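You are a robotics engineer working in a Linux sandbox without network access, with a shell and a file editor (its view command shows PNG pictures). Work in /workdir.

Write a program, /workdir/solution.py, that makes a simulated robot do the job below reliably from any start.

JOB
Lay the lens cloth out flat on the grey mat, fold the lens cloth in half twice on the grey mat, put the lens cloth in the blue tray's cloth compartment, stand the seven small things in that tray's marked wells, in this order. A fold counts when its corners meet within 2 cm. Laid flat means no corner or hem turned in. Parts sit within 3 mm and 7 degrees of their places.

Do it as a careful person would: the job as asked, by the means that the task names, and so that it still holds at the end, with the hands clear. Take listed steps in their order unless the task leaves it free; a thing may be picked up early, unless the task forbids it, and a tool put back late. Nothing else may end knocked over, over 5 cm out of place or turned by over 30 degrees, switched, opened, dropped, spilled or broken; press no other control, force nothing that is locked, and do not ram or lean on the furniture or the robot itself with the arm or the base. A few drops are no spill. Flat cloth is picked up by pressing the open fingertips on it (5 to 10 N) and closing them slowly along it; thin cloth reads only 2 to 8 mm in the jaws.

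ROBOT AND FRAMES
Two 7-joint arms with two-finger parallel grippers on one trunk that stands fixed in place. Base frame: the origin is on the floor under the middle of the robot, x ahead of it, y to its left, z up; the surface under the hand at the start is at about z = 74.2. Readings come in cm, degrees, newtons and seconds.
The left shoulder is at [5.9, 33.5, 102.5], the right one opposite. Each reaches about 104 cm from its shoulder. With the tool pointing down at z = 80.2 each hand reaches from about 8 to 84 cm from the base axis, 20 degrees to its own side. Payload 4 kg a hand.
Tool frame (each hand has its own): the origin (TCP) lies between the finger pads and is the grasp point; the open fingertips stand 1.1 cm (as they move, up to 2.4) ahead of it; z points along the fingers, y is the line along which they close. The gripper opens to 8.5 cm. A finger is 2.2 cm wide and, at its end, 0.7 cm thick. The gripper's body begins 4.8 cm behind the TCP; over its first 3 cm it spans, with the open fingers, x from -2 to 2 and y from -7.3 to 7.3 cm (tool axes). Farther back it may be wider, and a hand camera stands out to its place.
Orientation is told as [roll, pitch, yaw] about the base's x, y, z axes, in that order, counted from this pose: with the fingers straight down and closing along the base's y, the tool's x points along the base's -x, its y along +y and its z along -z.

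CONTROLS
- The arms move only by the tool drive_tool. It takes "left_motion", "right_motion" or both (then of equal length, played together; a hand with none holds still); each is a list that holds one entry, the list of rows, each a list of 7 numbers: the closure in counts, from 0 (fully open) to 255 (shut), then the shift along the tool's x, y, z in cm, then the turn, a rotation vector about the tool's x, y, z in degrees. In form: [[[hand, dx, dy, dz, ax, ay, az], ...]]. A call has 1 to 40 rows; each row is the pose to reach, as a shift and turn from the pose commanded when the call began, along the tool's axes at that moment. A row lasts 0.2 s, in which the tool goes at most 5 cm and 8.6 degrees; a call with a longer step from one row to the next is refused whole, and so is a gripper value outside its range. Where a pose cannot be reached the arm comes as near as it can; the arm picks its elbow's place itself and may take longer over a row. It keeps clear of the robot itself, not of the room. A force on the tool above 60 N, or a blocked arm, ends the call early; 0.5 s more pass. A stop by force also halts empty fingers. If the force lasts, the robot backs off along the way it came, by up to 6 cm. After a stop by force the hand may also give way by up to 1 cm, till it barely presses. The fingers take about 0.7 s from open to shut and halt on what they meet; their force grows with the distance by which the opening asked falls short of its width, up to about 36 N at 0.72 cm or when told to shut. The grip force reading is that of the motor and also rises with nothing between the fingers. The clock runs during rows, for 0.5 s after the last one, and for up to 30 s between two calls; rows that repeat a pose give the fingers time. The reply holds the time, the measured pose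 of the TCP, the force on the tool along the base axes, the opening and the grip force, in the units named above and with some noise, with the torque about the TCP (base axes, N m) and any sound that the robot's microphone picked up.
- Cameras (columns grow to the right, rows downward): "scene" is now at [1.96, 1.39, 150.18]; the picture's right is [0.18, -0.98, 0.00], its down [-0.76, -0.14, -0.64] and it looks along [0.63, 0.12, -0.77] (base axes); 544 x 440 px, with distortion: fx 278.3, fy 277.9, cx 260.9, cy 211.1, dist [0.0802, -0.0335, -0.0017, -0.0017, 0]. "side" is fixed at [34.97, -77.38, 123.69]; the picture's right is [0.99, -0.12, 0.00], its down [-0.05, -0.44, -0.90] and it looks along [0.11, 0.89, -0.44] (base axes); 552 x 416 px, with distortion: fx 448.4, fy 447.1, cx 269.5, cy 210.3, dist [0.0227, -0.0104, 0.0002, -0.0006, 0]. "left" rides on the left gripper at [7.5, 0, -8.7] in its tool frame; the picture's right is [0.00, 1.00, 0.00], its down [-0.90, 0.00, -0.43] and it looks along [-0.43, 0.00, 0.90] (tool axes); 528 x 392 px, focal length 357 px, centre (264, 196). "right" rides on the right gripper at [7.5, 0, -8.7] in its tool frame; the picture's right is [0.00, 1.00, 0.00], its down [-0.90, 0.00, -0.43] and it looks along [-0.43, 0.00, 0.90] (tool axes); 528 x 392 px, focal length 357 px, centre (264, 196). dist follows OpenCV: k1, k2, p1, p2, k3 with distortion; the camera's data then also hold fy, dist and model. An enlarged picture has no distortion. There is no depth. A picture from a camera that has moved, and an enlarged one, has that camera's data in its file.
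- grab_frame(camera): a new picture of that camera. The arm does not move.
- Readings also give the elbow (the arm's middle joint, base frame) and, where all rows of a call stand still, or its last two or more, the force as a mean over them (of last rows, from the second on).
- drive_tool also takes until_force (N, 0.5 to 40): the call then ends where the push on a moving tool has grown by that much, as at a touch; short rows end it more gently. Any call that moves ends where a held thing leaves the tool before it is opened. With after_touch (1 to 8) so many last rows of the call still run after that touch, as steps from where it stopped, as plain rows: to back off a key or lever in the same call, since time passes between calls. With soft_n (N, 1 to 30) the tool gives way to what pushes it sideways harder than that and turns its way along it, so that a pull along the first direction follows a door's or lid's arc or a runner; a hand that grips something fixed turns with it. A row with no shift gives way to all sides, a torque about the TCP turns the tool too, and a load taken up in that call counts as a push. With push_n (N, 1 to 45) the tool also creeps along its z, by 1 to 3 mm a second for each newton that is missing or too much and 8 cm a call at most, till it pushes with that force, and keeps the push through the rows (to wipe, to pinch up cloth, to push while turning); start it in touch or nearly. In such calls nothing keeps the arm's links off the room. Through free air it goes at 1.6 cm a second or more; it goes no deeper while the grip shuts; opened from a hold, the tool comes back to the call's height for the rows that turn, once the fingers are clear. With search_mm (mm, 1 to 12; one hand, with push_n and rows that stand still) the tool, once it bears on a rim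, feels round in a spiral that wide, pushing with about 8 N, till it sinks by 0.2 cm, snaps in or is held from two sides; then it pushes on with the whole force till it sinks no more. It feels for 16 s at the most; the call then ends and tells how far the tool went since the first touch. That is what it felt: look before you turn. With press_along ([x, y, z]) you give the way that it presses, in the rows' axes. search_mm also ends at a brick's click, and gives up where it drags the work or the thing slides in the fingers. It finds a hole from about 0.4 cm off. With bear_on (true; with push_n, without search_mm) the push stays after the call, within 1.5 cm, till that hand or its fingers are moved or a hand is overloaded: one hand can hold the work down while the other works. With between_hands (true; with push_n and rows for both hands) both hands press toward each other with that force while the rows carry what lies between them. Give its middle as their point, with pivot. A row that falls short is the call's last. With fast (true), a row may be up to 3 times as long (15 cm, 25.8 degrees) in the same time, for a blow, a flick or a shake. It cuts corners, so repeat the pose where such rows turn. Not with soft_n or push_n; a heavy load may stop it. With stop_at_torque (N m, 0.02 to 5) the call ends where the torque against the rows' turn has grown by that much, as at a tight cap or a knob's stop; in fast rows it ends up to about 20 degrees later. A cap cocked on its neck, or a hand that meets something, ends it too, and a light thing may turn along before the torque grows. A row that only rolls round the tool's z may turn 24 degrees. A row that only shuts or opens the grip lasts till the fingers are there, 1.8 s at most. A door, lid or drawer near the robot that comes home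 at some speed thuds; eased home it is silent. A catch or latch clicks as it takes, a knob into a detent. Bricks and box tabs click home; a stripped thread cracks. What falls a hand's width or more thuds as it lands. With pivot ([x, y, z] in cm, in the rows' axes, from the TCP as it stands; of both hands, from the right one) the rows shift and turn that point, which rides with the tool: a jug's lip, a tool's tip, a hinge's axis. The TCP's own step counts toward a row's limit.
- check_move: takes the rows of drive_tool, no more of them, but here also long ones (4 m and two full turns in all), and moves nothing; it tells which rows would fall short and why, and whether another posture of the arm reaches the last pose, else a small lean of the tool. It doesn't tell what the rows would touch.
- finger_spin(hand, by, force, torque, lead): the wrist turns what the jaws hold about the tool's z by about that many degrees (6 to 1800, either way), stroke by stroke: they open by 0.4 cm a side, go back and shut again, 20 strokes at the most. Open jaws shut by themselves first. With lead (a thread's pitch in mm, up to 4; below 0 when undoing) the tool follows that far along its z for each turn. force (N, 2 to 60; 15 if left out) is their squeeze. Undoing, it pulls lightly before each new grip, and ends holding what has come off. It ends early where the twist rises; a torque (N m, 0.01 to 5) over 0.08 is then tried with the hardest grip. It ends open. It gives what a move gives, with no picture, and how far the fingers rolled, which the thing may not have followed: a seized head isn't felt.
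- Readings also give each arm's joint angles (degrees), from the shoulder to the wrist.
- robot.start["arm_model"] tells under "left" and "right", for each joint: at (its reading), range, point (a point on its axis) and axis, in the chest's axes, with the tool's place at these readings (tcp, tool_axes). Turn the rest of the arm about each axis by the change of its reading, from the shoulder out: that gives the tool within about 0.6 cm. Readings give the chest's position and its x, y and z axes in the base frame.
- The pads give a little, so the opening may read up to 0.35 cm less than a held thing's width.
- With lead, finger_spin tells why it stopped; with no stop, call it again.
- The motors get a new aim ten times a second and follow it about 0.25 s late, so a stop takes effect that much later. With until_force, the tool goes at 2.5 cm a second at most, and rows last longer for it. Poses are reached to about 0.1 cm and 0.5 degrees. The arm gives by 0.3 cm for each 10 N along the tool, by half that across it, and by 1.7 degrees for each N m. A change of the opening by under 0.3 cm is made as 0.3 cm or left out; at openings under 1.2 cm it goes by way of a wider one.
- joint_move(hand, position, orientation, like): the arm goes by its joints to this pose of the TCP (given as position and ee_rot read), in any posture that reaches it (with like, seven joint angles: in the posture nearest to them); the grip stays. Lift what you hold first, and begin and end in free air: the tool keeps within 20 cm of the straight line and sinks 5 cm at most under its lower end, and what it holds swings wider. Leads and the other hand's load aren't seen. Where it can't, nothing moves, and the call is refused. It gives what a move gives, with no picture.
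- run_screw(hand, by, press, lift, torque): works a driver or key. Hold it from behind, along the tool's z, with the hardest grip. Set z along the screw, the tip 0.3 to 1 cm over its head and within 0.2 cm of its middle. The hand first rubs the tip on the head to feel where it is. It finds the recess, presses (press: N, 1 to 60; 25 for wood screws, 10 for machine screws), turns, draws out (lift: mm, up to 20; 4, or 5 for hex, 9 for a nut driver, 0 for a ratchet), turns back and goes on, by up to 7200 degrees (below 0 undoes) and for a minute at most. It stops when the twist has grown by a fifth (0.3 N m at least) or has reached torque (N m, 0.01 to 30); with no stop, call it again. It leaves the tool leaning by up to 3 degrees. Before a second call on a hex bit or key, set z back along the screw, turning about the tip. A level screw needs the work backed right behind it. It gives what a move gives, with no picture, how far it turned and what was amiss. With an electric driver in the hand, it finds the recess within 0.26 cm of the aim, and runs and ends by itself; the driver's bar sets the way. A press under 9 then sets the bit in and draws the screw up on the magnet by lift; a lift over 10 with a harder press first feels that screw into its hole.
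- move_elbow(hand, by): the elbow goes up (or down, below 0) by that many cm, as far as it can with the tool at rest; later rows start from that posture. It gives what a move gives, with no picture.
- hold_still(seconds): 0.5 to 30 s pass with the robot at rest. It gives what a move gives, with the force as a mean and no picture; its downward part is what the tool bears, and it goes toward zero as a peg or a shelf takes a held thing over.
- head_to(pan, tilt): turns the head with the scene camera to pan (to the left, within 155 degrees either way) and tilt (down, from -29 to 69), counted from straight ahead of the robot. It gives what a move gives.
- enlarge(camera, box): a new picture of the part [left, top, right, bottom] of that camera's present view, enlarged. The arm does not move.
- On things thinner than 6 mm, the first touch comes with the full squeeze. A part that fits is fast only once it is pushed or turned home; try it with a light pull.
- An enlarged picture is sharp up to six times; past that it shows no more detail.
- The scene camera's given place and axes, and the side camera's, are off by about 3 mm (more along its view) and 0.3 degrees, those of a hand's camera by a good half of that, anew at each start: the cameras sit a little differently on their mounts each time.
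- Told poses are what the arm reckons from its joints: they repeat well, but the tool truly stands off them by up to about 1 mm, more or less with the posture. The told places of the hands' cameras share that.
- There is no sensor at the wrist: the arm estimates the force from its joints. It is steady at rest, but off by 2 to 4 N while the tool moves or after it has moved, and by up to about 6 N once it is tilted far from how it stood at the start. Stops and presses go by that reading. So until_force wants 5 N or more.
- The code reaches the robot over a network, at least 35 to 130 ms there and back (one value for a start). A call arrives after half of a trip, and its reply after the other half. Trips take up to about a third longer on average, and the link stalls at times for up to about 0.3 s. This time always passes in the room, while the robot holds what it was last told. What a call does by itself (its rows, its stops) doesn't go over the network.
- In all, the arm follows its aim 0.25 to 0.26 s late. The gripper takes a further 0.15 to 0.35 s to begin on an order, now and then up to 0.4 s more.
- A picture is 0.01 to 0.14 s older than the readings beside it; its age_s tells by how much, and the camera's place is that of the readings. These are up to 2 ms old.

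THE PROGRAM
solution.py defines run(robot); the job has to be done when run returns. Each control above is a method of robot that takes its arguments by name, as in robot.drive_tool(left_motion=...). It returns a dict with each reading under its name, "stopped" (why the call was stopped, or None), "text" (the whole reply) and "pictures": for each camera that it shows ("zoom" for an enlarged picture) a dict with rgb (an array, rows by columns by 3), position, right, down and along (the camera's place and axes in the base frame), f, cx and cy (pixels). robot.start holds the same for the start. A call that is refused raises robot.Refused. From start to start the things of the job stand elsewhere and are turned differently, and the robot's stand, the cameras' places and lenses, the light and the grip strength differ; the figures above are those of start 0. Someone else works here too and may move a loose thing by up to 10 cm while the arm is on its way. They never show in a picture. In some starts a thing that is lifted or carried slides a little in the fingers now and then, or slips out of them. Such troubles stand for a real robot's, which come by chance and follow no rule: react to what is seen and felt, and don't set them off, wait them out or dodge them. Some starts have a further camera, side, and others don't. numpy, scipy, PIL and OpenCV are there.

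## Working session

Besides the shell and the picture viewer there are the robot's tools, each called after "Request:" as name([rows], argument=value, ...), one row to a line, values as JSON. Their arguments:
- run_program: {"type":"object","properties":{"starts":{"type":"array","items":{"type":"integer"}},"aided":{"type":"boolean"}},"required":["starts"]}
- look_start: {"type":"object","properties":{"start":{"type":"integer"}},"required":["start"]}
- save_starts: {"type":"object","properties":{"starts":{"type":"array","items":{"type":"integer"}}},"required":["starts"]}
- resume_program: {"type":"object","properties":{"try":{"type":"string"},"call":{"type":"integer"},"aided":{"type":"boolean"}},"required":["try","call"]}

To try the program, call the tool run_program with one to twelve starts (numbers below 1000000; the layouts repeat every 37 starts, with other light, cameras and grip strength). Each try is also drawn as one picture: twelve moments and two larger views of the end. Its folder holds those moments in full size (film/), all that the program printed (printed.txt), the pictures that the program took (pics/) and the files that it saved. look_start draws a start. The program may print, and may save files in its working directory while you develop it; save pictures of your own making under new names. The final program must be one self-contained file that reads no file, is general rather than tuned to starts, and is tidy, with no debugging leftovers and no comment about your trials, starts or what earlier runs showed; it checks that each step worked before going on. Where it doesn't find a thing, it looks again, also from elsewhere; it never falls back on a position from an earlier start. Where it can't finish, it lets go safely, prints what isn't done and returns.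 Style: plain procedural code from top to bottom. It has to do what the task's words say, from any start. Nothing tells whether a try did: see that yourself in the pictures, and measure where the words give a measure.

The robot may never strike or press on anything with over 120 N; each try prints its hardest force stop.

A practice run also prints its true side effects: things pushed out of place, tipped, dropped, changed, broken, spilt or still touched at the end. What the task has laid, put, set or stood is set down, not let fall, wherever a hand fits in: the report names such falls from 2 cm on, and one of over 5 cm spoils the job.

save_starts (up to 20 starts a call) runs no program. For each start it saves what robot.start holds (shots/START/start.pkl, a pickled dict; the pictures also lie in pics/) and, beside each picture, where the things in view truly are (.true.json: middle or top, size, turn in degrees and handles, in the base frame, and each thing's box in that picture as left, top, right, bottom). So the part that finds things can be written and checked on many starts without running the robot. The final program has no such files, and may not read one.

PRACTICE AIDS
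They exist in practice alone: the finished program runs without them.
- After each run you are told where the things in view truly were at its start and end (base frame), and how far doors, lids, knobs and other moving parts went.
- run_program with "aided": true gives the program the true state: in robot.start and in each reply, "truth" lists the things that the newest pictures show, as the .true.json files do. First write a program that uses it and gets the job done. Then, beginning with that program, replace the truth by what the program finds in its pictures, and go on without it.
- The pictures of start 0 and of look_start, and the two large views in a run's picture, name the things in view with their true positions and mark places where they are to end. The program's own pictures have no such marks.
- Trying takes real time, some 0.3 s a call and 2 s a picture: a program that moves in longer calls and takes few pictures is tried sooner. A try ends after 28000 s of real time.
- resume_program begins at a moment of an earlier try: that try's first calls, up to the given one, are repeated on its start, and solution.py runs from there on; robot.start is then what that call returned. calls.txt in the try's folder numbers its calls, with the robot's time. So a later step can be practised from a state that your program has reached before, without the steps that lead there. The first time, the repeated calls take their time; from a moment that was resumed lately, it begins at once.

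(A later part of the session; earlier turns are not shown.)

```bash
cd /workdir/dev; cat cloth.py
```

```text
# ---------------------------------------------------------------- the cloth: seeing it

def see_cloth():
    """The cloth from above: a mask, its points, its outline and its share of the open size; None if unseen."""
    park()
    for aim in ((0, 8), (0, 40), (0, -30), (0, 8)):
        S["scene"] = photo("scene")
        grid = level_grid(on_bench(5, 0), 65, MAT_TOP, 0.5)
        mask = largest(sample(S["scene"], pinkness(S["scene"]), grid) > 0.5)
        if mask.sum() > 200:
            break
        turn_head(on_bench(*aim))
    else:
        return None
    low, high = grid[mask].min(0), grid[mask].max(0)
    grid = level_grid((low + high) / 2, max(high - low) / 2 + 4, MAT_TOP + 0.2, CELL)
    pic = zoom("scene", S["scene"], [vec(x, y, MAT_TOP) for x in (low[0] - 3, high[0] + 3)
                                     for y in (low[1] - 3, high[1] + 3)])
    mask = ndimage.binary_fill_holes(largest(sample(pic, pinkness(pic), grid) > 0.5))
    edge = max(cv2.findContours(mask.astype(np.uint8), cv2.RETR_EXTERNAL, cv2.CHAIN_APPROX_NONE)[0], key=len)[:, 0]
    points = grid[mask][:, :2]
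    inner = ndimage.binary_erosion(mask, iterations=2).astype(np.float32)
    light = np.log(sample(pic, pic["tone"].sum(-1), grid) + 0.02)
    light = cv2.GaussianBlur(light * inner, (0, 0), 1.5) / (cv2.GaussianBlur(inner, (0, 0), 1.5) + 1e-6)
    relief = 100 * np.maximum(np.hypot(*np.gradient(light)) / CELL * inner - 0.05, 0)
    return dict(pic=pic, mask=mask, grid=grid, points=points, outline=grid[edge[:, 1], edge[:, 0], :2],
                relief=relief[mask], middle=points.mean(0), share=len(points) * CELL ** 2 / CLOTH_SIDE ** 2)


def cloth_tips(cloth):
    """Tips of the outline: their place, the direction into the cloth, their angle and how creased they look."""
    outline, points, tips = cloth["outline"], cloth["points"], []
    near = [points[np.linalg.norm(points - p, axis=1) < 4.5] for p in outline]
    angles = np.array([len(n) for n in near]) * CELL ** 2 / (math.pi * 4.5 ** 2) * 360
    for k in np.argsort(angles):
        if angles[k] < 140 and all(norm(outline[k] - t["p"]) > 6 for t in tips):
            creased = cloth["relief"][np.linalg.norm(points - outline[k], axis=1) < 8].mean()
            tips.append(dict(p=outline[k], inward=unit(near[k].mean(0) - outline[k]), angle=angles[k], creased=creased))
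    return tips


def frame_round(cloth):
    """The corners of the least rectangle round the cloth, keyed by their signs along the bench's x and y."""
    corners = cv2.boxPoints(cv2.minAreaRect(cloth["outline"].astype(np.float32))).astype(float)
    local = from_bench(corners)
    local -= local.mean(0)
    first = np.argmax(local.sum(1))
    order = np.argsort([(heading(q) - heading(local[first]) + 1) % 360 for q in local])
    return dict(zip(((1, 1), (-1, 1), (-1, -1), (1, -1)), corners[order]))


def corner_gaps(cloth):
    return {k: np.linalg.norm(cloth["outline"] - c, axis=1).min() for k, c in frame_round(cloth).items()}


def frame_size(cloth):
    c = frame_round(cloth)
    return vec(norm(c[1, 1] - c[-1, 1]), norm(c[1, 1] - c[1, -1]))


def side_middle(frame, side):
    return np.mean([c for k, c in frame.items() if np.dot(k, side) > 0], axis=0)


def side_flaws(cloth, side):
    """How creased the cloth looks along one side, and how much is missing at that side's corners."""
    frame = frame_round(cloth)
    middle = side_middle(frame, side)
    strip = (middle - cloth["points"]) @ unit(middle - cloth["middle"]) < 6
    return cloth["relief"][strip].mean() + sum(gap for k, gap in corner_gaps(cloth).items() if np.dot(k, side) > 0)


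def is_flat(cloth):
    return cloth["share"] > 0.945 and min(frame_size(cloth)) > 29.1 and max(corner_gaps(cloth).values()) < 1.3


# ---------------------------------------------------------------- the cloth: handling it

def press_height(opening, lean):
    """The TCP's height when the fingertips rest on the cloth."""
    a = math.radians(norm(lean))
    return MAT_TOP + 0.13 + tip_ahead(opening) * math.cos(a) + 1.0 * math.sin(a)


def corner_pose(spot, lean, opening):
    """The TCP's place when the lower corners of the leaning fingertips touch the cloth at spot."""
    a = math.radians(norm(lean))
    return vec(spot + (1.05 * math.cos(a) - tip_ahead(opening) * math.sin(a)) * unit(lean), press_height(opening, lean))


def plan_pinch(hand, xy, closing, partner=None, turn=0.0, aside=0.0):
    """A pose to pinch at xy, closing near the given heading, with the wrist tilted aside from the partner hand."""
    p, plans = vec(xy, 76.5), []
    for off in (0, 15, -15, 30, -30, 45, -45, 60, -60, 75, -75, 90):
        for flip in (0, 180):
            yaw = wrist_yaw(hand, p, closing + off - 90 + flip)
            wanted = aside and aside * toward(yaw) @ unit(partner - xy)
            leans = [a * toward(yaw) for a in sorted(range(-40, 41, 2), key=lambda a: abs(a - wanted))]
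            lean = next((a for a in leans if not overreach(hand, p + 2 * UP, a)), None)
            if lean is None or abs(swing(hand, p, yaw)) > WRIST_SWING:
                continue
            cost = abs(off) + 1.5 * norm(lean - wanted * toward(yaw)) + aside + max(abs(swing(hand, p, yaw + turn)) - 135, 0)
            cost += 200 * max(1 - gripper_gap(p, tool_axes(yaw, lean), PINCH_OPENING, obstacles()), 0)
            cost += 100 * max(-21.3 - from_bench(xy)[0], 0)
            if partner is not None and toward(yaw) @ unit(partner - xy) < -0.3:
                cost += 30 + 10 * max(27 - norm(partner - xy), 0)
            plans.append(dict(xy=xy, yaw=yaw, lean=lean, cost=cost))
    return min(plans, key=lambda plan: plan["cost"], default=dict(cost=1e4))


def hover(plans, opening):
    """Brings the hands from above to just over their planned places."""
    move({h: [dict(p=vec(pos(h)[:2], max(pos(h)[2], 92))),
              dict(p=vec(plan["xy"], 92), yaw=plan["yaw"], lean=plan["lean"], opening=opening)]
          for h, plan in plans.items()})
    move({h: [dict(p=vec(plan["xy"], 78.5), lean=plan["lean"])] for h, plan in plans.items()}, rest=1)


def pinch(plans, opening=PINCH_OPENING):
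    """Presses the open fingertips on the cloth, shuts them and lifts a little; tells which hands hold it."""
    hover(plans, opening)
    move({h: [dict(p=vec(plan["xy"], press_height(opening, plan["lean"]) + 0.1), step=1)] for h, plan in plans.items()})
    play({h: [(pos(h), axes(h), g) for g in (opening,) * 4 + (0,)] for h in plans}, push_n=8)
    move({h: [dict(p=pos(h) + 3 * UP, step=1.5)] for h in plans}, rest=2)
    return holding(plans)


def holding(hands):
    return [h for h in hands if width(h) > 0.06]


def let_go(hands):
    """Lowers the hands to the mat, opens them and lifts them clear."""
    move({h: [dict(p=vec(pos(h)[:2], 77.5), step=2)] for h in hands})
    move({h: [dict(opening=4)] for h in hands}, rest=3)
    move({h: [dict(p=pos(h) + 10 * UP, step=3)] for h in hands})


def easy_yaw(hand, p, yaw):
    """The nearest yaw that the wrist can keep at p."""
    turned = swing(hand, p, yaw)
    return yaw - turned + np.clip(turned, -WRIST_SWING, WRIST_SWING)


def lay(ends, way, path):
    """Lays the hanging cloth down along way; path holds (distance short of each hand's end, height) pairs."""
    def stop(h, back, z):
        p = vec(ends[h] - back * way, z)
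        return dict(p=p, step=2.5, lean=(0, 0), yaw=easy_yaw(h, p, attitude(h)[0]))

    move({h: [stop(h, *path[0])] for h in ends}, rest=3)
    move({h: [stop(h, *point) for point in path[1:]] for h in ends})
    let_go(ends)


def lay_with_one(hand):
    """Lifts the cloth right off the bench with one hand and draws it out slantwise over the mat."""
    here = from_bench(pos(hand))
    stops = [vec(on_bench(here[0] + 2, here[1] - 4 * np.sign(here[1])), 88), vec(on_bench(0.7 * here[0], 0), 106)]
    go(hand, *[dict(p=p, step=3, lean=(0, 0), yaw=easy_yaw(hand, p, attitude(hand)[0])) for p in stops])
    way = toward(S["yaw"] + 50)
    lay({hand: S["mat"] + 17 * way}, way, ((42, 118), (40, 110), (31, 99), (19, 88), (8, 80), (0, 77.5)))
    return -way


def lay_with_two(plans, turn, way, end):
    """Lifts the cloth by two pinches, swings them square to the bench, stretches it and lays it down."""
    middle, line = (pos("left") + pos("right"))[:2] / 2, (pos("left") - pos("right"))[:2]
    span, across = norm(line) - 1, toward(S["yaw"] + 90)
    routes = {h: [] for h in HANDS}
    for t in np.linspace(0, 1, 6):
        for h in HANDS:
            xy = middle + t * (S["mat"] - middle) + SIDE[h] * span / 2 * toward(heading(line) + t * turn)
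            p = vec(xy, 97 + 11 * min(2 * t, 1))
            routes[h].append(dict(p=p, step=3, lean=(0, 0), yaw=easy_yaw(h, p, plans[h]["yaw"] + t * turn)))
    move(routes, rest=2)
    if len(holding(HANDS)) == 2:
        move({h: [dict(p=vec(S["mat"] + SIDE[h] * min(span + 12, 35) / 2 * across, 108), step=0.5)] for h in HANDS},
             until_force=5)
        span = norm(pos("left") - pos("right")) - 0.6
    ends = {h: on_bench(way * end, SIDE[h] * min(span, 32) / 2) for h in HANDS}
    lay(ends, way * toward(S["yaw"]), ((38, 105), (36, 100), (27, 92), (16, 84), (7, 79), (0, 77.5)))
    return -way * toward(S["yaw"])


def plan_press(hand, xy, partner, shift):
    """A pose to press shut fingertips on the cloth at xy and to draw them along by shift."""
    places = [vec(xy, 76.7), vec(xy + shift, 76.7)]

    def cost(yaw):
        gap = min(gripper_gap(p, tool_axes(yaw, lean_to_reach(hand, p)), 0, obstacles()) for p in places)
        turned = max(abs(swing(hand, p, yaw)) for p in places)
        return abs(wrap(yaw - heading(partner - xy))) + 200 * max(1 - gap, 0) + 9 * max(turned - 150, 0)

    yaw = min((wrist_yaw(hand, places[0], heading(partner - xy) + off) for off in range(-90, 91, 30)), key=cost)
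    lean = max((lean_to_reach(hand, p + 2 * UP) for p in places), key=norm)
    return dict(xy=xy - 2.4 * np.radians(lean), yaw=yaw, lean=lean, shift=shift, cost=cost(yaw) + 2 * norm(lean))


def drag(spots, shifts):
    """Presses both hands' shut fingertips on the cloth and draws it along the mat."""
    options = [{h: plan_press(h, spots[k], spots[1 - k], shifts[k]) for k, h in enumerate(pair)}
               for pair in (HANDS, HANDS[::-1])]
    plans = min(options, key=lambda plans: sum(p["cost"] for p in plans.values()) + 30 * max(21 - arms_apart(plans), 0))
    hover(plans, 0)
    for h in HANDS:
        go(h, dict(p=pos(h) - 4 * UP, step=0.5), until_force=5)
    move({h: [dict(p=pos(h) - 0.1 * UP), dict(p=pos(h) + vec(plan["shift"], -0.1), step=1)] for h, plan in plans.items()})
    move({h: [dict(p=pos(h) + 10 * UP)] for h in HANDS})


def drag_side(cloth, side, least):
    """Draws one side (a sign along the bench's x or y) outward to its place on the mat, and by least at any rate."""
    frame = frame_round(cloth)
    keys = [k for k in frame if np.dot(k, side) > 0]
    spots = [spot_inside(cloth, frame[k], 1.2) for k in keys]
    out = np.mean([from_bench(frame[k]) @ side for k in keys])
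    reach = min(max(CLOTH_SIDE / 2, out + least), MAT_HALF + (2 if side[0] else 1))
    goals = [on_bench(*(reach * vec(side) + (CLOTH_SIDE / 2 + 0.2) * (vec(k) - side))) for k in keys]
    shifts = [goal - frame[k] for k, goal in zip(keys, goals)]
    line = unit(spots[0] - spots[1])
    sideways = (shifts[0] + shifts[1]) / 2 @ line
    drag(spots, [s - (sideways - np.clip(sideways, -0.3 * least, 0.3 * least)) * line for s in shifts])


def spot_inside(cloth, corner, margin):
    """The point nearest to corner that lies that far inside the outline."""
    inner = cloth["grid"][ndimage.distance_transform_edt(cloth["mask"]) * CELL > margin][:, :2]
    return inner[np.argmin(np.linalg.norm(inner - corner, axis=1))]


# ---------------------------------------------------------------- the cloth: laying it out flat

def plan_two(cloth, trailing, attempt):
    """The best two tips to take, one of them on the side that trailed: the ends of a hem if one shows."""
    pairs, options = list(itertools.permutations(cloth_tips(cloth), 2)), []
    last = (cloth["outline"] @ trailing).max()
    widest = max(pairs, key=lambda pair: norm(pair[0]["p"] - pair[1]["p"]), default=())
    diagonal = [t["p"] for t in widest if norm(widest[0]["p"] - widest[1]["p"]) > 34]
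    for a, b in pairs:
        line = a["p"] - b["p"]
        length, turn = norm(line), wrap(S["yaw"] + 90 - heading(line))
        behind = sorted(last - t["p"] @ trailing for t in (a, b))
        if length < 20 or abs(turn) > 105 or behind[0] > (5 if cloth["share"] < 0.6 else 40):
            continue
        body = left_of(unit(line)) * np.sign((cloth["middle"] - a["p"]) @ left_of(line))
        hem = ((cloth["outline"] - a["p"]) @ body).min() > (-5 if diagonal else -3.3) and length < 33.5
        grips = {}
        for h, tip in (("left", a), ("right", b)):
            xy = tip["p"] + (3.1, 3.7, 2.7)[attempt % 3] * tip["inward"]
            closing = heading(body) + (0, 0, 90)[attempt % 3] + (0 if hem else 45)
            apex = all(norm(tip["p"] - p) > 9 for p in diagonal) if diagonal else last - tip["p"] @ trailing < 5
            if hem and apex and (0.36 if diagonal else 0.42) < cloth["share"] < 0.58 and tip["angle"] > 68 and length > 23.5:
                xy, closing = xy + 5 * tip["inward"], heading(tip["inward"]) + 90
            elif hem and cloth["share"] > 0.6 and (length < 27.5 or tip["creased"] > 4):
                xy = xy + 2 * body
            grips[h] = (xy, closing)
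        for aside in (0, 20):
            plans = {h: plan_pinch(h, *grips[h], grips[OTHER[h]][0], turn, aside) for h in HANDS}
            cost = sum(plan["cost"] for plan in plans.values()) / 8
            if cost < 30 and arms_apart(plans) > 16.5 and norm(grips["left"][0] - grips["right"][0]) > 14:
                cost += sum(t["angle"] / 25 + min(t["creased"], 12) / 3 for t in (a, b)) + abs(turn) / 20
                cost += behind[0] / 2 + behind[1] / 4 + (1.5 * abs(length - 30) - 25 if hem else abs(length - 33))
                way = -1 if hem and toward(heading(body) + turn) @ toward(S["yaw"]) > 0 else 1
                end = 17 if hem else np.clip(60 - norm(S["mat"]), 4, 12)
                options.append(dict(plans=plans, turn=turn, way=way, end=end, cost=cost))
                break
    return min(options, key=lambda option: option["cost"], default=None)


def plan_one(cloth, pull, attempt):
    """A hand and a pinch near the end of the cloth that lies farthest along pull."""
    options = []
    for tip in cloth_tips(cloth):
        for inset in (3.2, 4.5, 6.5):
            xy = tip["p"] + (inset + attempt % 3 * 0.6) * tip["inward"]
            for h in S["hands"]:
                plan = plan_pinch(h, xy, heading(tip["inward"]) + (45, -45, 90)[attempt % 3])
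                cost = plan["cost"] / 8 + inset - (tip["p"] - cloth["middle"]) @ pull + tip["angle"] / 20
                options.append((cost + norm(xy - SHOULDER[h][:2]) / 10, h, plan))
    return min(options, key=lambda option: option[0])[1:]


def is_in_place(cloth):
    frame = frame_round(cloth)
    turn = wrap(heading(frame[1, 1] - frame[-1, 1]) - S["yaw"])
    return abs(turn) < 6 and abs(from_bench(np.array(list(frame.values())))).max() < MAT_HALF - 0.8


def smooth_out(cloth, trailing):
    """Draws a nearly open cloth away from its flawed sides, which rolls out what is tucked under them."""
    tried, ahead = [], trailing @ toward(S["yaw"])
    for _ in range(8):
        short, off = CLOTH_SIDE - 0.3 - frame_size(cloth), from_bench(cloth["middle"])
        if is_flat(cloth) and is_in_place(cloth):
            break
        options = []
        for side in ((1, 0), (-1, 0), (0, 1), (0, -1)):
            missing, flaws = max(np.abs(side) @ short, 0), side_flaws(cloth, -vec(side))
            if is_flat(cloth):
                options.append((-off @ side, side, 1.0))
            elif side not in tried and (missing > 0.5 or max(corner_gaps(cloth).values()) > 1.3 and flaws > 2.5):
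                if missing < 2 or flaws > 2.5 or side[0] * ahead > 0 or side[1]:
                    options.append((2 * missing + min(flaws, 6) / 2 + 2 * side[0] * ahead, side, 2 * missing + 3))
        if not options:
            break
        _, side, length = max(options)
        before = cloth["share"]
        drag_side(cloth, vec(side), length)
        cloth = see_cloth()
        if cloth is None or cloth["share"] < 0.68:
            break
        tried, ahead = [side] + (tried if cloth["share"] < before + 0.015 else []), ahead * (not side[0])
    return cloth


def lay_flat(trailing):
    """Works the cloth open until it lies flat and square on the mat; gives its last view, or None."""
    best, attempt, missed = 0.0, 0, False
    for _ in range(24):
        cloth = see_cloth()
        if cloth and cloth["share"] > 0.68 and max(frame_size(cloth)) < 33 and not missed:
            cloth = smooth_out(cloth, trailing)
        if cloth is None or is_flat(cloth) and is_in_place(cloth):
            return cloth
        attempt, best = (0, cloth["share"]) if cloth["share"] > best + 0.02 else (attempt + 1, best)
        on_mat = abs(from_bench(cloth["middle"])[1]) < 15
        two = on_mat and plan_two(cloth, trailing, attempt)
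        pull = trailing if on_mat else unit(S["mat"] - cloth["middle"])
        plans = two["plans"] if two else dict([plan_one(cloth, pull, attempt)])
        missed = len(pinch(plans)) < len(plans)
        if missed:
            let_go(plans)
        else:
            trailing = lay_with_two(plans, two["turn"], two["way"], two["end"]) if two else lay_with_one(*plans)
    return None
```

```bash
cd /workdir/dev; cat fold.py x0.py x1.py
```

```text
# ---------------------------------------------------------------- the cloth: folding it

def lay_doubled(ends, way, leans, tilt):
    """Lays the cloth that hangs doubled from both hands down along way, the fold last, and lets it go."""
    def stop(h, back, z, share):
        p = vec(ends[h] - back * way, z)
        return dict(p=p, step=2.2, lean=leans[h] - share * tilt * way, yaw=easy_yaw(h, p, attitude(h)[0]))

    move({h: [stop(h, 21, 92, 0)] for h in HANDS}, rest=3)
    move({h: [stop(h, *point) for point in ((19, 89.5, 0.2), (13, 85.5, 0.5), (7, 81.5, 0.8), (3, 78.7, 1), (0, 77.4, 1))]
          for h in HANDS})
    move({h: [dict(opening=2.5)] for h in HANDS}, rest=3)
    move({h: [dict(p=pos(h) - 5 * axes(h)[:, 2], step=1.5), dict(p=pos(h) - 5 * axes(h)[:, 2] + 8 * UP)] for h in HANDS})


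def fold_once(cloth):
    """Lifts the cloth by the middles of its side hems and lays it down doubled, with its hems toward the robot."""
    frame = frame_round(cloth)
    across = unit(side_middle(frame, (0, 1)) - side_middle(frame, (0, -1)))
    spots = {h: side_middle(frame, (0, SIDE[h])) - 1.6 * SIDE[h] * across for h in HANDS}
    plans = {h: plan_pinch(h, spots[h], heading(across) + 90, spots[OTHER[h]]) for h in HANDS}
    if len(pinch(plans, 6.6)) < 2:
        let_go(HANDS)
        return False
    move({h: [dict(p=vec(spots[h], 93), lean=(0, 0), step=2)] for h in HANDS})
    move({h: [dict(p=pos(h) + vec(2.5 * SIDE[h] * across, 0), step=0.4)] for h in HANDS}, until_force=5)
    half, crease = norm(pos("left") - pos("right")) / 2 - 0.2, np.clip(55 - norm(S["mat"]), -1, 12)
    lay_doubled({h: on_bench(crease, SIDE[h] * half) for h in HANDS}, toward(S["yaw"]), {h: vec(0, 0) for h in HANDS}, 25)
    return True


def outline_beyond(cloth, spot, out):
    """The outline's outermost point on the line through spot along out."""
    near = cloth["outline"][abs((cloth["outline"] - spot) @ left_of(out)) < 1.2]
    return spot + ((near - spot) @ out).max() * out


def stroke(hand, xy, shift, depth=0.1):
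    """Sets the shut fingertips down at xy and draws them along by shift."""
    plan = plan_press(hand, xy, xy - unit(shift), shift)
    hover({hand: plan}, 0)
    go(hand, dict(p=pos(hand) - 4 * UP, step=0.5), until_force=5)
    go(hand, dict(p=pos(hand) - depth * UP), dict(p=pos(hand) + vec(shift, -depth), step=0.6), rest=1)
    go(hand, dict(p=pos(hand) + 9 * UP))


def is_doubled(cloth):
    deep, wide = sorted(frame_size(cloth))
    return 14 < deep < 16.6 and 28.5 < wide < 31.5 and cloth["share"] > 0.45


def is_quartered(cloth):
    return 13.5 < min(frame_size(cloth)) and max(frame_size(cloth)) < 17.3 and cloth["share"] > 0.22


def scoop(hand, edge, inward, turn):
    """Pins the folded cloth with one finger while the other sweeps its last fold up against it: all layers are held."""
    opening = 6.8
    xy = edge + (opening / 2 - 0.7) * inward
    yaw = min((wrist_yaw(hand, xy, heading(inward) + quarter) for quarter in (90, -90)),
              key=lambda y: max(abs(swing(hand, xy, y)), abs(swing(hand, in_tray(*COMPARTMENT), y + turn))))
    hover({hand: dict(xy=xy, yaw=yaw, lean=4 * inward)}, opening)
    go(hand, dict(p=vec(xy, MAT_TOP + 0.4 + tip_ahead(opening)), step=1))
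    gaps = vec([opening] * 3, np.linspace(opening, 1.5, 11), [1.5] * 3)
    play({hand: [(pos(hand) + vec((opening - g) / 2 * inward, 0), axes(hand), g * (k < 14)) for k, g in enumerate(gaps)]},
         push_n=8)


def carry_to_tray(cloth, side):
    """Takes the folded cloth by its last fold, lifts it over the tray's wall and lays it in the compartment."""
    hand, frame = "right", frame_round(cloth)
    out = unit(side_middle(frame, side) - side_middle(frame, -side))
    way = toward(S["tray"][2] - 90)
    turn = wrap(heading(way) - heading(out))
    scoop(hand, outline_beyond(cloth, side_middle(frame, side), out), -out, turn)
    goal, yaw, start = in_tray(*COMPARTMENT), attitude(hand)[0], pos(hand)[:2]
    go(hand, dict(p=vec(start + out, 82), lean=-15 * out, step=1.5), rest=1)
    if not holding([hand]):
        return False
    go(hand, dict(p=vec(start - 3 * out, 91), lean=(0, 0), step=1.5), rest=1)
    path = ((-17, 91, 0), (-8, 90, 10), (-5, 87, 15), (0, 83, 25), (5, 78.8, 30))
    go(hand, *[dict(p=vec(goal + s * way, z), yaw=yaw + turn, lean=-lean * way, step=1.5) for s, z, lean in path], turn=5)
    go(hand, dict(opening=2.5), rest=3)
    go(hand, dict(p=pos(hand) - 4 * axes(hand)[:, 2], step=1.5), dict(p=pos(hand) + 10 * UP))
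    return True
V={}
def restore(robot):
    begin(robot); note(S["robot"].hold_still(seconds=0.5)); pic=photo("scene"); m=truth("grey mat")[0]
    S.update(mat=vec(m["top"][:2]),yaw=m["yaw"]+90.0,hands=list(HANDS),opening={h:width(h) for h in HANDS})
    S["tray"]=vec(on_bench(-1.5,-32),S["yaw"])
    g=level_grid(S["mat"],18,MAT_TOP,0.5); t=sample(pic,pic["rgb"].astype(np.float32),g).reshape(-1,3); t=t[t[:,0]<1.1*t[:,1]]
    for c in CAMERAS+("side",): S["white"][c]=np.median(t,0)*WHITE_OVER_MAT
    S["scene"]=photo("scene")
def tc():
    photo("scene"); return np.array(truth("lens cloth")[0]["own_corners"])
def tcs(tag,c=None):
    c=tc() if c is None else c; l=from_bench(c); o=S.get("order",[0,1,2,3])
    mark(tag,np.c_[l,c[:,2]][o].round(1).tolist(),"pairs",norm(l[o[0]]-l[o[1]]),norm(l[o[2]]-l[o[3]]),"XY",round(max(norm(a-b) for a in l for b in l),2),"top",truth("lens cloth")[0]["top_z"])
def shot(p,r,tag,cam="scene"):
    try: pic=S["scene"] if cam=="scene" else photo(cam)
    except Exception as e: return print("no",cam)
    z=zoom(cam,pic,[vec(p)+r*vec(d) for d in ((1,0,0),(-1,0,0),(0,1,0),(0,-1,0),(0,0,.5))])
    S["ns"]=S.get("ns",0)+1; im=z["rgb"][...,::-1].copy(); T=truth("lens cloth")
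    if T:
        c=np.array(T[0]["own_corners"])
        for k,q in enumerate(project(z,c[S.get("order",[0,1,2,3])])): cv2.circle(im,tuple(q.round().astype(int).tolist()),3,((0,255,0),(0,255,255),(255,255,0),(255,0,0))[k],1)
        tcs(tag,c)
    cv2.putText(im,"%d %s"%(S["ns"],tag),(3,18),0,0.6,(0,255,255),2); cv2.imwrite("s%02d.png"%S["ns"],im)
def flat_order():
    """right pair first (bottom, top), then left pair"""
    l=from_bench(tc()); m=l.mean(0)
    S["order"]=[int(np.flatnonzero(((l[:,0]>m[0])==a)&((l[:,1]>m[1])==b))[0]) for b in (False,True) for a in (True,False)]
def scoop2(hand, edge, inward, opening=6.8, outside=0.7):
    xy = edge + (opening / 2 - outside) * inward
    yaw = min((wrist_yaw(hand, xy, heading(inward) + quarter) for quarter in (90, -90)), key=lambda y: abs(swing(hand, xy, y)))
    hover({hand: dict(xy=xy, yaw=yaw, lean=4 * inward)}, opening)
    go(hand, dict(p=vec(xy, MAT_TOP + 0.4 + tip_ahead(opening)), step=1))
    gaps = vec([opening] * 3, np.linspace(opening, 1.5, 11), [1.5] * 3)
    play({hand: [(pos(hand) + vec((opening - g) / 2 * inward, 0), axes(hand), g * (k < 14)) for k, g in enumerate(gaps)]}, push_n=8)
    st("scoop",hand)
def tipgo(h,*stops,**k):
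    """stops: (xy of the fingertips, their height, lean)"""
    go(h,*[dict(p=vec(xy,z)-2.35*tool_axes(0,lean)[:,2],lean=lean,step=1.2) for xy,z,lean in stops],**k)
def sweep(h,start,shift,opening=8.5,raise_=0.35,yaw=None):
    p=vec(start,80); yaws=[wrist_yaw(h,p,heading(shift)+a) for a in (0,180)]; yaw=min(yaws,key=lambda y:abs(swing(h,p,y)))
    go(h,dict(p=vec(pos(h)[:2],max(pos(h)[2],82))),dict(p=vec(start,82),yaw=yaw,lean=(0,0),opening=opening),dict(p=vec(start,76+tip_ahead(opening))),rest=1)
    go(h,dict(p=pos(h)-3*UP,step=0.4),until_force=5); print("  touch tips z",pos(h)[2]-tip_ahead(opening))
    go(h,dict(p=pos(h)+raise_*UP),dict(p=pos(h)+vec(shift,raise_),step=0.8),rest=1); print("  swept tips z",pos(h)[2]-tip_ahead(opening))
    go(h,dict(p=pos(h)+8*UP))
def sweep(h,start,shift,opening=8.5,z=75.25):
    p=vec(start,80); yaws=[wrist_yaw(h,p,heading(shift)+a) for a in (0,180)]; yaw=min(yaws,key=lambda y:abs(swing(h,p,y))); z+=tip_ahead(opening)
    go(h,dict(p=vec(pos(h)[:2],max(pos(h)[2],82))),dict(p=vec(start,82),yaw=yaw,lean=(0,0),opening=opening),dict(p=vec(start,z),step=1.5),rest=1)
    go(h,dict(p=vec(start+shift,z),step=0.8),rest=1)
    go(h,dict(p=pos(h)+8*UP))
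```

```bash
cd /workdir/dev; cat see.py
```

```text
# ---------------------------------------------------------------- the small things and the tray: seeing them

BLOCK_TOP = 77.4
TRAY_FLOOR = 74.4
WELL_FLOOR = 74.8
TRAY_HALF = np.array([15.4, 10.4])
COMPARTMENT = (-5.2, 0.0)
BLOCK_MIDDLE = (9.78, 0.0)
BLOCK_HALF = (5.15, 9.87)
BOX, BLOCK = "cover glass box", "block of wells"
# Per thing: its wells (x, y in the tray), the TCP's height over its foot when held, its width there,
# and its parts from the top down, each a colour and rings of (height, radius).
THINGS = {
    BOX: dict(wells=((7.03, 6.78), (7.03, 0.95)), grip=5.7, across=1.8, parts=(("green", ((0, 1), (5, 1))),)),
    "air blower": dict(wells=((12.2, 6.5),), grip=5.8, across=4.5, parts=(
        ("black", ((6.7, 0.58), (10.4, 0.2))),
        ("orange", ((0, 1.9), (0.4, 2.25), (3.6, 2.25), (5, 2.0), (6.1, 1.3), (6.7, 0.6))))),
    "lens fluid bottle": dict(wells=((12.2, -0.41),), grip=5.9, across=3.3, parts=(
        ("red", ((6.8, 0.9), (8.1, 0.9), (9.2, 0.4))), ("white", ((0, 1.65), (5.6, 1.65), (6.6, 0.8))))),
    "swab tube": dict(wells=((12.2, -6.81),), grip=5.9, across=2.4, parts=(
        ("white", ((7.5, 1.28), (9, 1.28))), ("yellow", ((0, 1.2), (7.5, 1.2))))),
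    "lens brush": dict(wells=((7.02, -7.9),), grip=6.2, across=1.3, parts=(
        ("brown", ((7, 0.5), (7.8, 0.68), (8.8, 0.35))), ("grey", ((0, 0.64), (7, 0.64))))),
    "pen torch": dict(wells=((7.02, -3.99),), grip=7.6, across=1.95, parts=(
        ("black", ((6.6, 0.97), (8.2, 0.97))), ("black", ((0, 0.8), (6.6, 0.8))))),
}
# Per colour: its tone, and how far its hue and its brightness may stray.
COLOURS = {"green": ((0.38, 0.7, 0.5), 0.17, 0.6), "orange": ((0.76, 0.33, 0.2), 0.17, 0.6),
           "red": ((0.8, 0.26, 0.24), 0.17, 0.6), "yellow": ((0.76, 0.62, 0.23), 0.22, 0.6),
           "white": ((0.95, 0.95, 0.95), 0.13, 0.35), "grey": ((0.5, 0.51, 0.53), 0.11, 0.3),
           "brown": ((0.29, 0.26, 0.24), 0.11, 0.3), "black": ((0.17, 0.17, 0.17), 0.13, 0.5),
           "blue": ((0.25, 0.4, 0.75), 0.28, 0.8), "dark": ((0.33, 0.33, 0.33), 0.13, 0.5)}


def in_tray(x, y):
    return S["tray"][:2] + x * toward(S["tray"][2]) + y * toward(S["tray"][2] + 90)


def from_tray(p):
    d = np.asarray(p)[..., :2] - S["tray"][:2]
    return np.stack([d @ toward(S["tray"][2]), d @ toward(S["tray"][2] + 90)], -1)


def ground(p):
    """The height of what a thing rests on: the table, the mat, the block or the folded cloth in the tray."""
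    z = np.where(abs(from_bench(p)).max(-1) < MAT_HALF, MAT_TOP, TABLE_TOP)
    if "tray" not in S:
        return z
    q = from_tray(p)
    return np.where((abs(q) > TRAY_HALF).any(-1), z, np.where(q[..., 0] > 4.6, BLOCK_TOP, TRAY_FLOOR + 0.7))


def is_open_bench(p, margin):
    """Whether places lie behind the table's front edge and that far from the tray."""
    off_tray = (abs(from_tray(p)) > TRAY_HALF + margin).any(-1) if "tray" in S else True
    return off_tray & (from_bench(p)[..., 0] > -22)


def shade(tone):
    """Two measures of hue and one of brightness."""
    r, g, b = np.moveaxis(np.log(np.asarray(tone, np.float32) + 0.05), -1, 0)
    return np.stack([r - g, b - g, np.maximum(r, g)], -1)


def shaded(pic):
    """The picture with "shade", evened out for the camera's exposure by the table and the mat."""
    grid = level_grid(on_bench(8, 8), 60, TABLE_TOP, 1.0)
    seen = sample(pic, pic["tone"][..., 1], grid, np.nan) * np.where(ground(grid) > TABLE_TOP, WHITE_OVER_MAT[1], 1)
    seen = seen[np.isfinite(seen) & is_open_bench(grid, 3)]
    return {**pic, "shade": shade(cv2.GaussianBlur(pic["tone"], (0, 0), 0.6) / (np.percentile(seen, 60) if len(seen) else 1))}


def shades_at(pic, points):
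    return sample(pic, pic["shade"], points, (np.nan,) * 3)


def likeness(shades, colour):
    tone, hue, light = COLOURS[colour]
    return np.nan_to_num(np.exp(-0.5 * (((shades - shade(tone)) / np.float32([hue, hue, light])) ** 2).sum(-1)))


def edge_strength(pic, points, outs, gap):
    step = np.linalg.norm(shades_at(pic, points - gap * outs) - shades_at(pic, points + gap * outs), axis=-1)
    return np.nan_to_num(step / (step + 0.25))


def turned(yaw):
    return Rot.from_euler("z", yaw, degrees=True).as_matrix()


def footprint(kind):
    if kind == BOX:
        return np.array([(2.2, 0.9), (-2.2, 0.9), (-2.2, -0.9), (2.2, -0.9)])
    return np.array([toward(a) for a in range(0, 360, 15)])


def part_corners(kind, rings):
    return np.array([(r * x, r * y, z) for z, r in rings for x, y in footprint(kind)])


def all_corners(kind):
    return np.vstack([part_corners(kind, rings) for _, rings in THINGS[kind]["parts"]])


def resting(kind, xy, R):
    """A thing turned by R that rests on the bench with its middle over xy."""
    if kind == BLOCK:
        return dict(kind=kind, xy=vec(xy), R=R, foot=vec(xy, BLOCK_TOP), stands=True)
    corners = all_corners(kind)
    foot = vec(xy - R[:2, 2] * corners[:, 2].max() / 2, ground(xy) - (corners @ R[2]).min())
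    return dict(kind=kind, xy=vec(xy), R=R, foot=foot, stands=R[2, 2] > 0.9)


def along_loop(corners, view):
    """Evenly spaced points round a convex loop, and the ways out of it there as seen along view."""
    loop = np.r_[corners, corners[:1]]
    steps = np.cross(np.diff(loop, axis=0), unit(view))
    lengths = np.linalg.norm(steps, axis=1) + 1e-9
    at = np.interp(np.arange(0.2, lengths.sum(), 0.4), vec(0, np.cumsum(lengths)), range(len(loop)))
    k = at.astype(int)
    points, outs = loop[k] + (at - k)[:, None] * (loop[k + 1] - loop[k]), steps[k] / lengths[k, None]
    return points, outs * np.sign(((points - corners.mean(0)) * outs).sum(1, keepdims=True))


def block_outline(block):
    """The edges of the block's top: its border and the rims of its wells."""
    def loop(corners):
        return along_loop(block["foot"] + np.c_[corners, np.zeros(len(corners))] @ block["R"].T, UP)

    rims = []
    for kind, thing in THINGS.items():
        shape = np.sign(footprint(BOX)) * (0.95, 2.25) if kind == BOX else footprint(kind) * (thing["parts"][-1][1][1][1] + 0.07)
        rims += [loop(shape + well - BLOCK_MIDDLE) for well in thing["wells"]]
    points, outs = np.concatenate(rims, axis=1)
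    border, beyond = loop(np.sign(footprint(BOX)) * BLOCK_HALF)
    return [("dark", points, -outs), ("dark", border, beyond), ("blue", border, -beyond)]


def outline_of(thing, pic):
    """Per part: its colour, points along its outline as the camera sees it, and the ways out of it there."""
    if thing["kind"] == BLOCK:
        return block_outline(thing)
    nearer, parts = [], []
    for colour, rings in THINGS[thing["kind"]]["parts"]:
        corners = thing["foot"] + part_corners(thing["kind"], rings) @ thing["R"].T
        uv = project(pic, corners).astype(np.float32)
        hull = cv2.convexHull(uv, returnPoints=False)[:, 0]
        points, outs = along_loop(corners[hull], corners.mean(0) - pic["position"])
        shown = [all(cv2.pointPolygonTest(h, q.tolist(), False) < 0 for h in nearer) for q in project(pic, points)]
        nearer.append(uv[hull])
        if any(shown):
            parts.append((colour, points[shown], outs[shown]))
    return parts


def match(thing, pic, shifts, gap):
    """How well the picture shows the thing when moved by each shift: from 0 to 1."""
    scores = []
    for colour, points, outs in outline_of(thing, pic):
        points = points + shifts[:, None]
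        like = likeness(shades_at(pic, points - max(gap, 0.25) * outs), colour)
        scores.append(((like + like.mean(1, keepdims=True)) / 2 * edge_strength(pic, points, outs, gap)).mean(1))
    return np.prod(np.array(scores) + 0.02, axis=0) ** (1 / len(scores))


def best_place(kind, views, xy, turns, half, cell):
    """The resting place near xy, with one of the turns, that fits the views best."""
    shifts, found = level_grid((0, 0), half, 0, cell).reshape(-1, 3), []
    for R in turns:
        scores = np.mean([match(resting(kind, xy, R), pic, shifts, max(0.8 * cell, 0.1)) for pic in views], axis=0)
        near = np.linalg.norm(shifts - shifts[scores.argmax()], axis=1) < 3 * cell
        weights = np.maximum(scores - 0.95 * scores.max(), 0) * near
        found.append((scores.max(), xy + weights @ shifts[:, :2] / weights.sum(), R))
    score, xy, R = max(found, key=lambda f: f[0])
    return dict(resting(kind, xy, R), score=score)


def refined(thing, views):
    """The thing with its place and turn fitted closely."""
    kind, fitted = thing["kind"], thing
    for half, cell, spin in ((0.6, 0.15, 2.0), (0.25, 0.05, 0.5)):
        spins = [0] if thing["stands"] and kind not in (BOX, BLOCK) else spin * np.arange(-4, 5) / (1 + 3 * (kind == BLOCK))
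        fitted = best_place(kind, views, fitted["xy"], [turned(a) @ fitted["R"] for a in spins], half, cell)
    return dict(fitted, score=thing["score"], fit=fitted["score"])


def stances(kind, standing):
    """The turns in which a thing may stand, or lie."""
    yaws = range(0, 180, 12) if kind == BOX else [0] if standing else range(0, 360, 10)
    return [turned(yaw) @ Rot.from_euler("x", 0 if standing else 90, degrees=True).as_matrix() for yaw in yaws]


def likely_spots(kind, pic, middle, half):
    """Places on the bench over which the picture shows the thing's main colour against the bench's own."""
    colour = next(c for c, _ in THINGS[kind]["parts"][::-1] if c != "white")
    grid = level_grid(middle, half, 0, 0.4)
    grid[..., 2] = ground(grid) + 1.5
    shades = shades_at(pic, grid)
    light = np.nan_to_num(shades[..., 2])
    odd = abs(light - ndimage.median_filter(light, 11)) / 0.25 + np.nan_to_num(np.ptp(shades[..., :2], axis=-1))
    weight = cv2.GaussianBlur(likeness(shades, colour) * np.minimum(odd, 1) * (from_bench(grid)[..., 0] > -22), (0, 0), 1.5)
    spots = []
    while len(spots) < 8 and weight.max() > 0.1:
        spots.append(grid[np.unravel_index(weight.argmax(), weight.shape)][:2])
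        weight[np.linalg.norm(grid[..., :2] - spots[-1], axis=-1) < 3.5] = 0
    return spots


def scene_view(xy, half):
    turn_head(xy)
    return shaded(zoom("scene", S["scene"], [level_grid(xy, half, z, 2 * half) for z in (TABLE_TOP, 80)]))


def sightings(kind, pic, middle, half):
    """Poses in which the scene camera's picture may show the thing."""
    found, eye = [], pic["position"]
    for spot in likely_spots(kind, pic, middle, half):
        rise = 6.0 if kind == "lens fluid bottle" else 1.5
        under = spot + (eye[:2] - spot) * rise / (eye[2] - TABLE_TOP)
        found.append(best_place(kind, [pic], under, stances(kind, True), 3.6, 0.3))
    if sum(t["score"] > 0.28 for t in distinct(found)) < len(THINGS[kind]["wells"]):
        for spot in likely_spots(kind, pic, middle, half):
            found.append(best_place(kind, [pic], spot, stances(kind, False), 4.4, 0.4))
    return found


def distinct(things):
    """The sightings from the best down, without those that lie on a better one."""
    kept = []
    for thing in sorted(things, key=lambda t: -t["score"]):
        if all(norm(thing["xy"] - other["xy"]) > 2.5 for other in kept):
            kept.append(thing)
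    return kept


def survey(kinds, thorough=False):
    """Looks over the bench from the head for these loose things and notes the best sighting of each."""
    park()
    seen = []
    for k, area in enumerate(((-3, 38), (0, 0), (28, 38), (28, 0), (28, -38), (0, -45))):
        pic = scene_view(on_bench(*area), 23)
        seen += [t for kind in set(kinds) for t in sightings(kind, pic, on_bench(*area), 23)
                 if t["score"] > 0.16 and all(norm(t["xy"] - u["xy"]) > 3.3 for u in S["stowed"])]
        S["loose"] = [t for kind in set(kinds) for t in distinct(t for t in seen if t["kind"] == kind)[:kinds.count(kind)]]
        if not thorough and sum(t["score"] > 0.255 for t in S["loose"]) == len(kinds):
            break
    return distinct(t for t in seen if t["kind"] == kinds[0])


def fit_tray(views, half):
    """Fits the tray's pose, from near the one that is noted, to the edges of its block; tells whether it fits."""
    turns = [turned(S["tray"][2] + a) for a in np.arange(-3 * half, 3.1 * half, 1.0)]
    blocks = [refined(best_place(BLOCK, [pic], in_tray(*BLOCK_MIDDLE), turns, half, 0.25), [pic]) for pic in views]
    if min(b["score"] for b in blocks) < 0.17 or norm(blocks[0]["xy"] - blocks[-1]["xy"]) > 1.2:
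        return False
    way = unit(sum(b["R"][:2, 0] for b in blocks))
    S["tray"] = vec(np.mean([b["xy"] for b in blocks], axis=0) - BLOCK_MIDDLE[0] * way, heading(way))
    return True


def find_tray():
    """Finds the blue tray from the head; its block of wells is at the end that shows least blue."""
    park()
    for area in ((-1, -32), (15, -32), (-1, -45), (0, 0)):
        pic, grid = scene_view(on_bench(*area), 26), level_grid(on_bench(*area), 30, BLOCK_TOP - 1, 0.25)
        blue = (likeness(shades_at(pic, grid), "blue") > 0.3) & (abs(from_bench(grid)[..., 0] - 3) < 25.5)
        points = grid[largest(ndimage.binary_dilation(blue, iterations=2)) & blue][:, :2]
        if len(points) > 500:
            middle, size, turn = cv2.minAreaRect(points.astype(np.float32))
            way = toward(turn + 90 * (size[1] > size[0]))
            S["tray"] = vec(middle, heading(way * np.sign((middle - points.mean(0)) @ way)))
            if fit_tray([pic], 2.0):
                return True
    return False


def balls_of(thing):
    """Balls (x, y, z, radius) that fill a thing."""
    rings = np.array(sorted(ring for _, rings in THINGS[thing["kind"]]["parts"] for ring in rings))
    heights = np.linspace(0.8, rings[-1, 0] - 0.4, 10)
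    local = np.array([(x, 0, z) for x in ((-1.3, 0, 1.3) if thing["kind"] == BOX else (0,)) for z in heights])
    return np.c_[thing["foot"] + local @ thing["R"].T, np.interp(local[:, 2], *rings.T)]


def obstacles(save=None):
    """Balls for the tray's near wall and for all small things, save one that is about to be taken."""
    things = [t for t in S["loose"] + S["stowed"] if save is None or norm(t["xy"] - save["xy"]) > 2]
    wall = [vec(in_tray(x, 10.2), 76.6, 0.8) for x in np.arange(-15, 15.1)]
    return np.vstack([wall] + [balls_of(t) for t in things])
```

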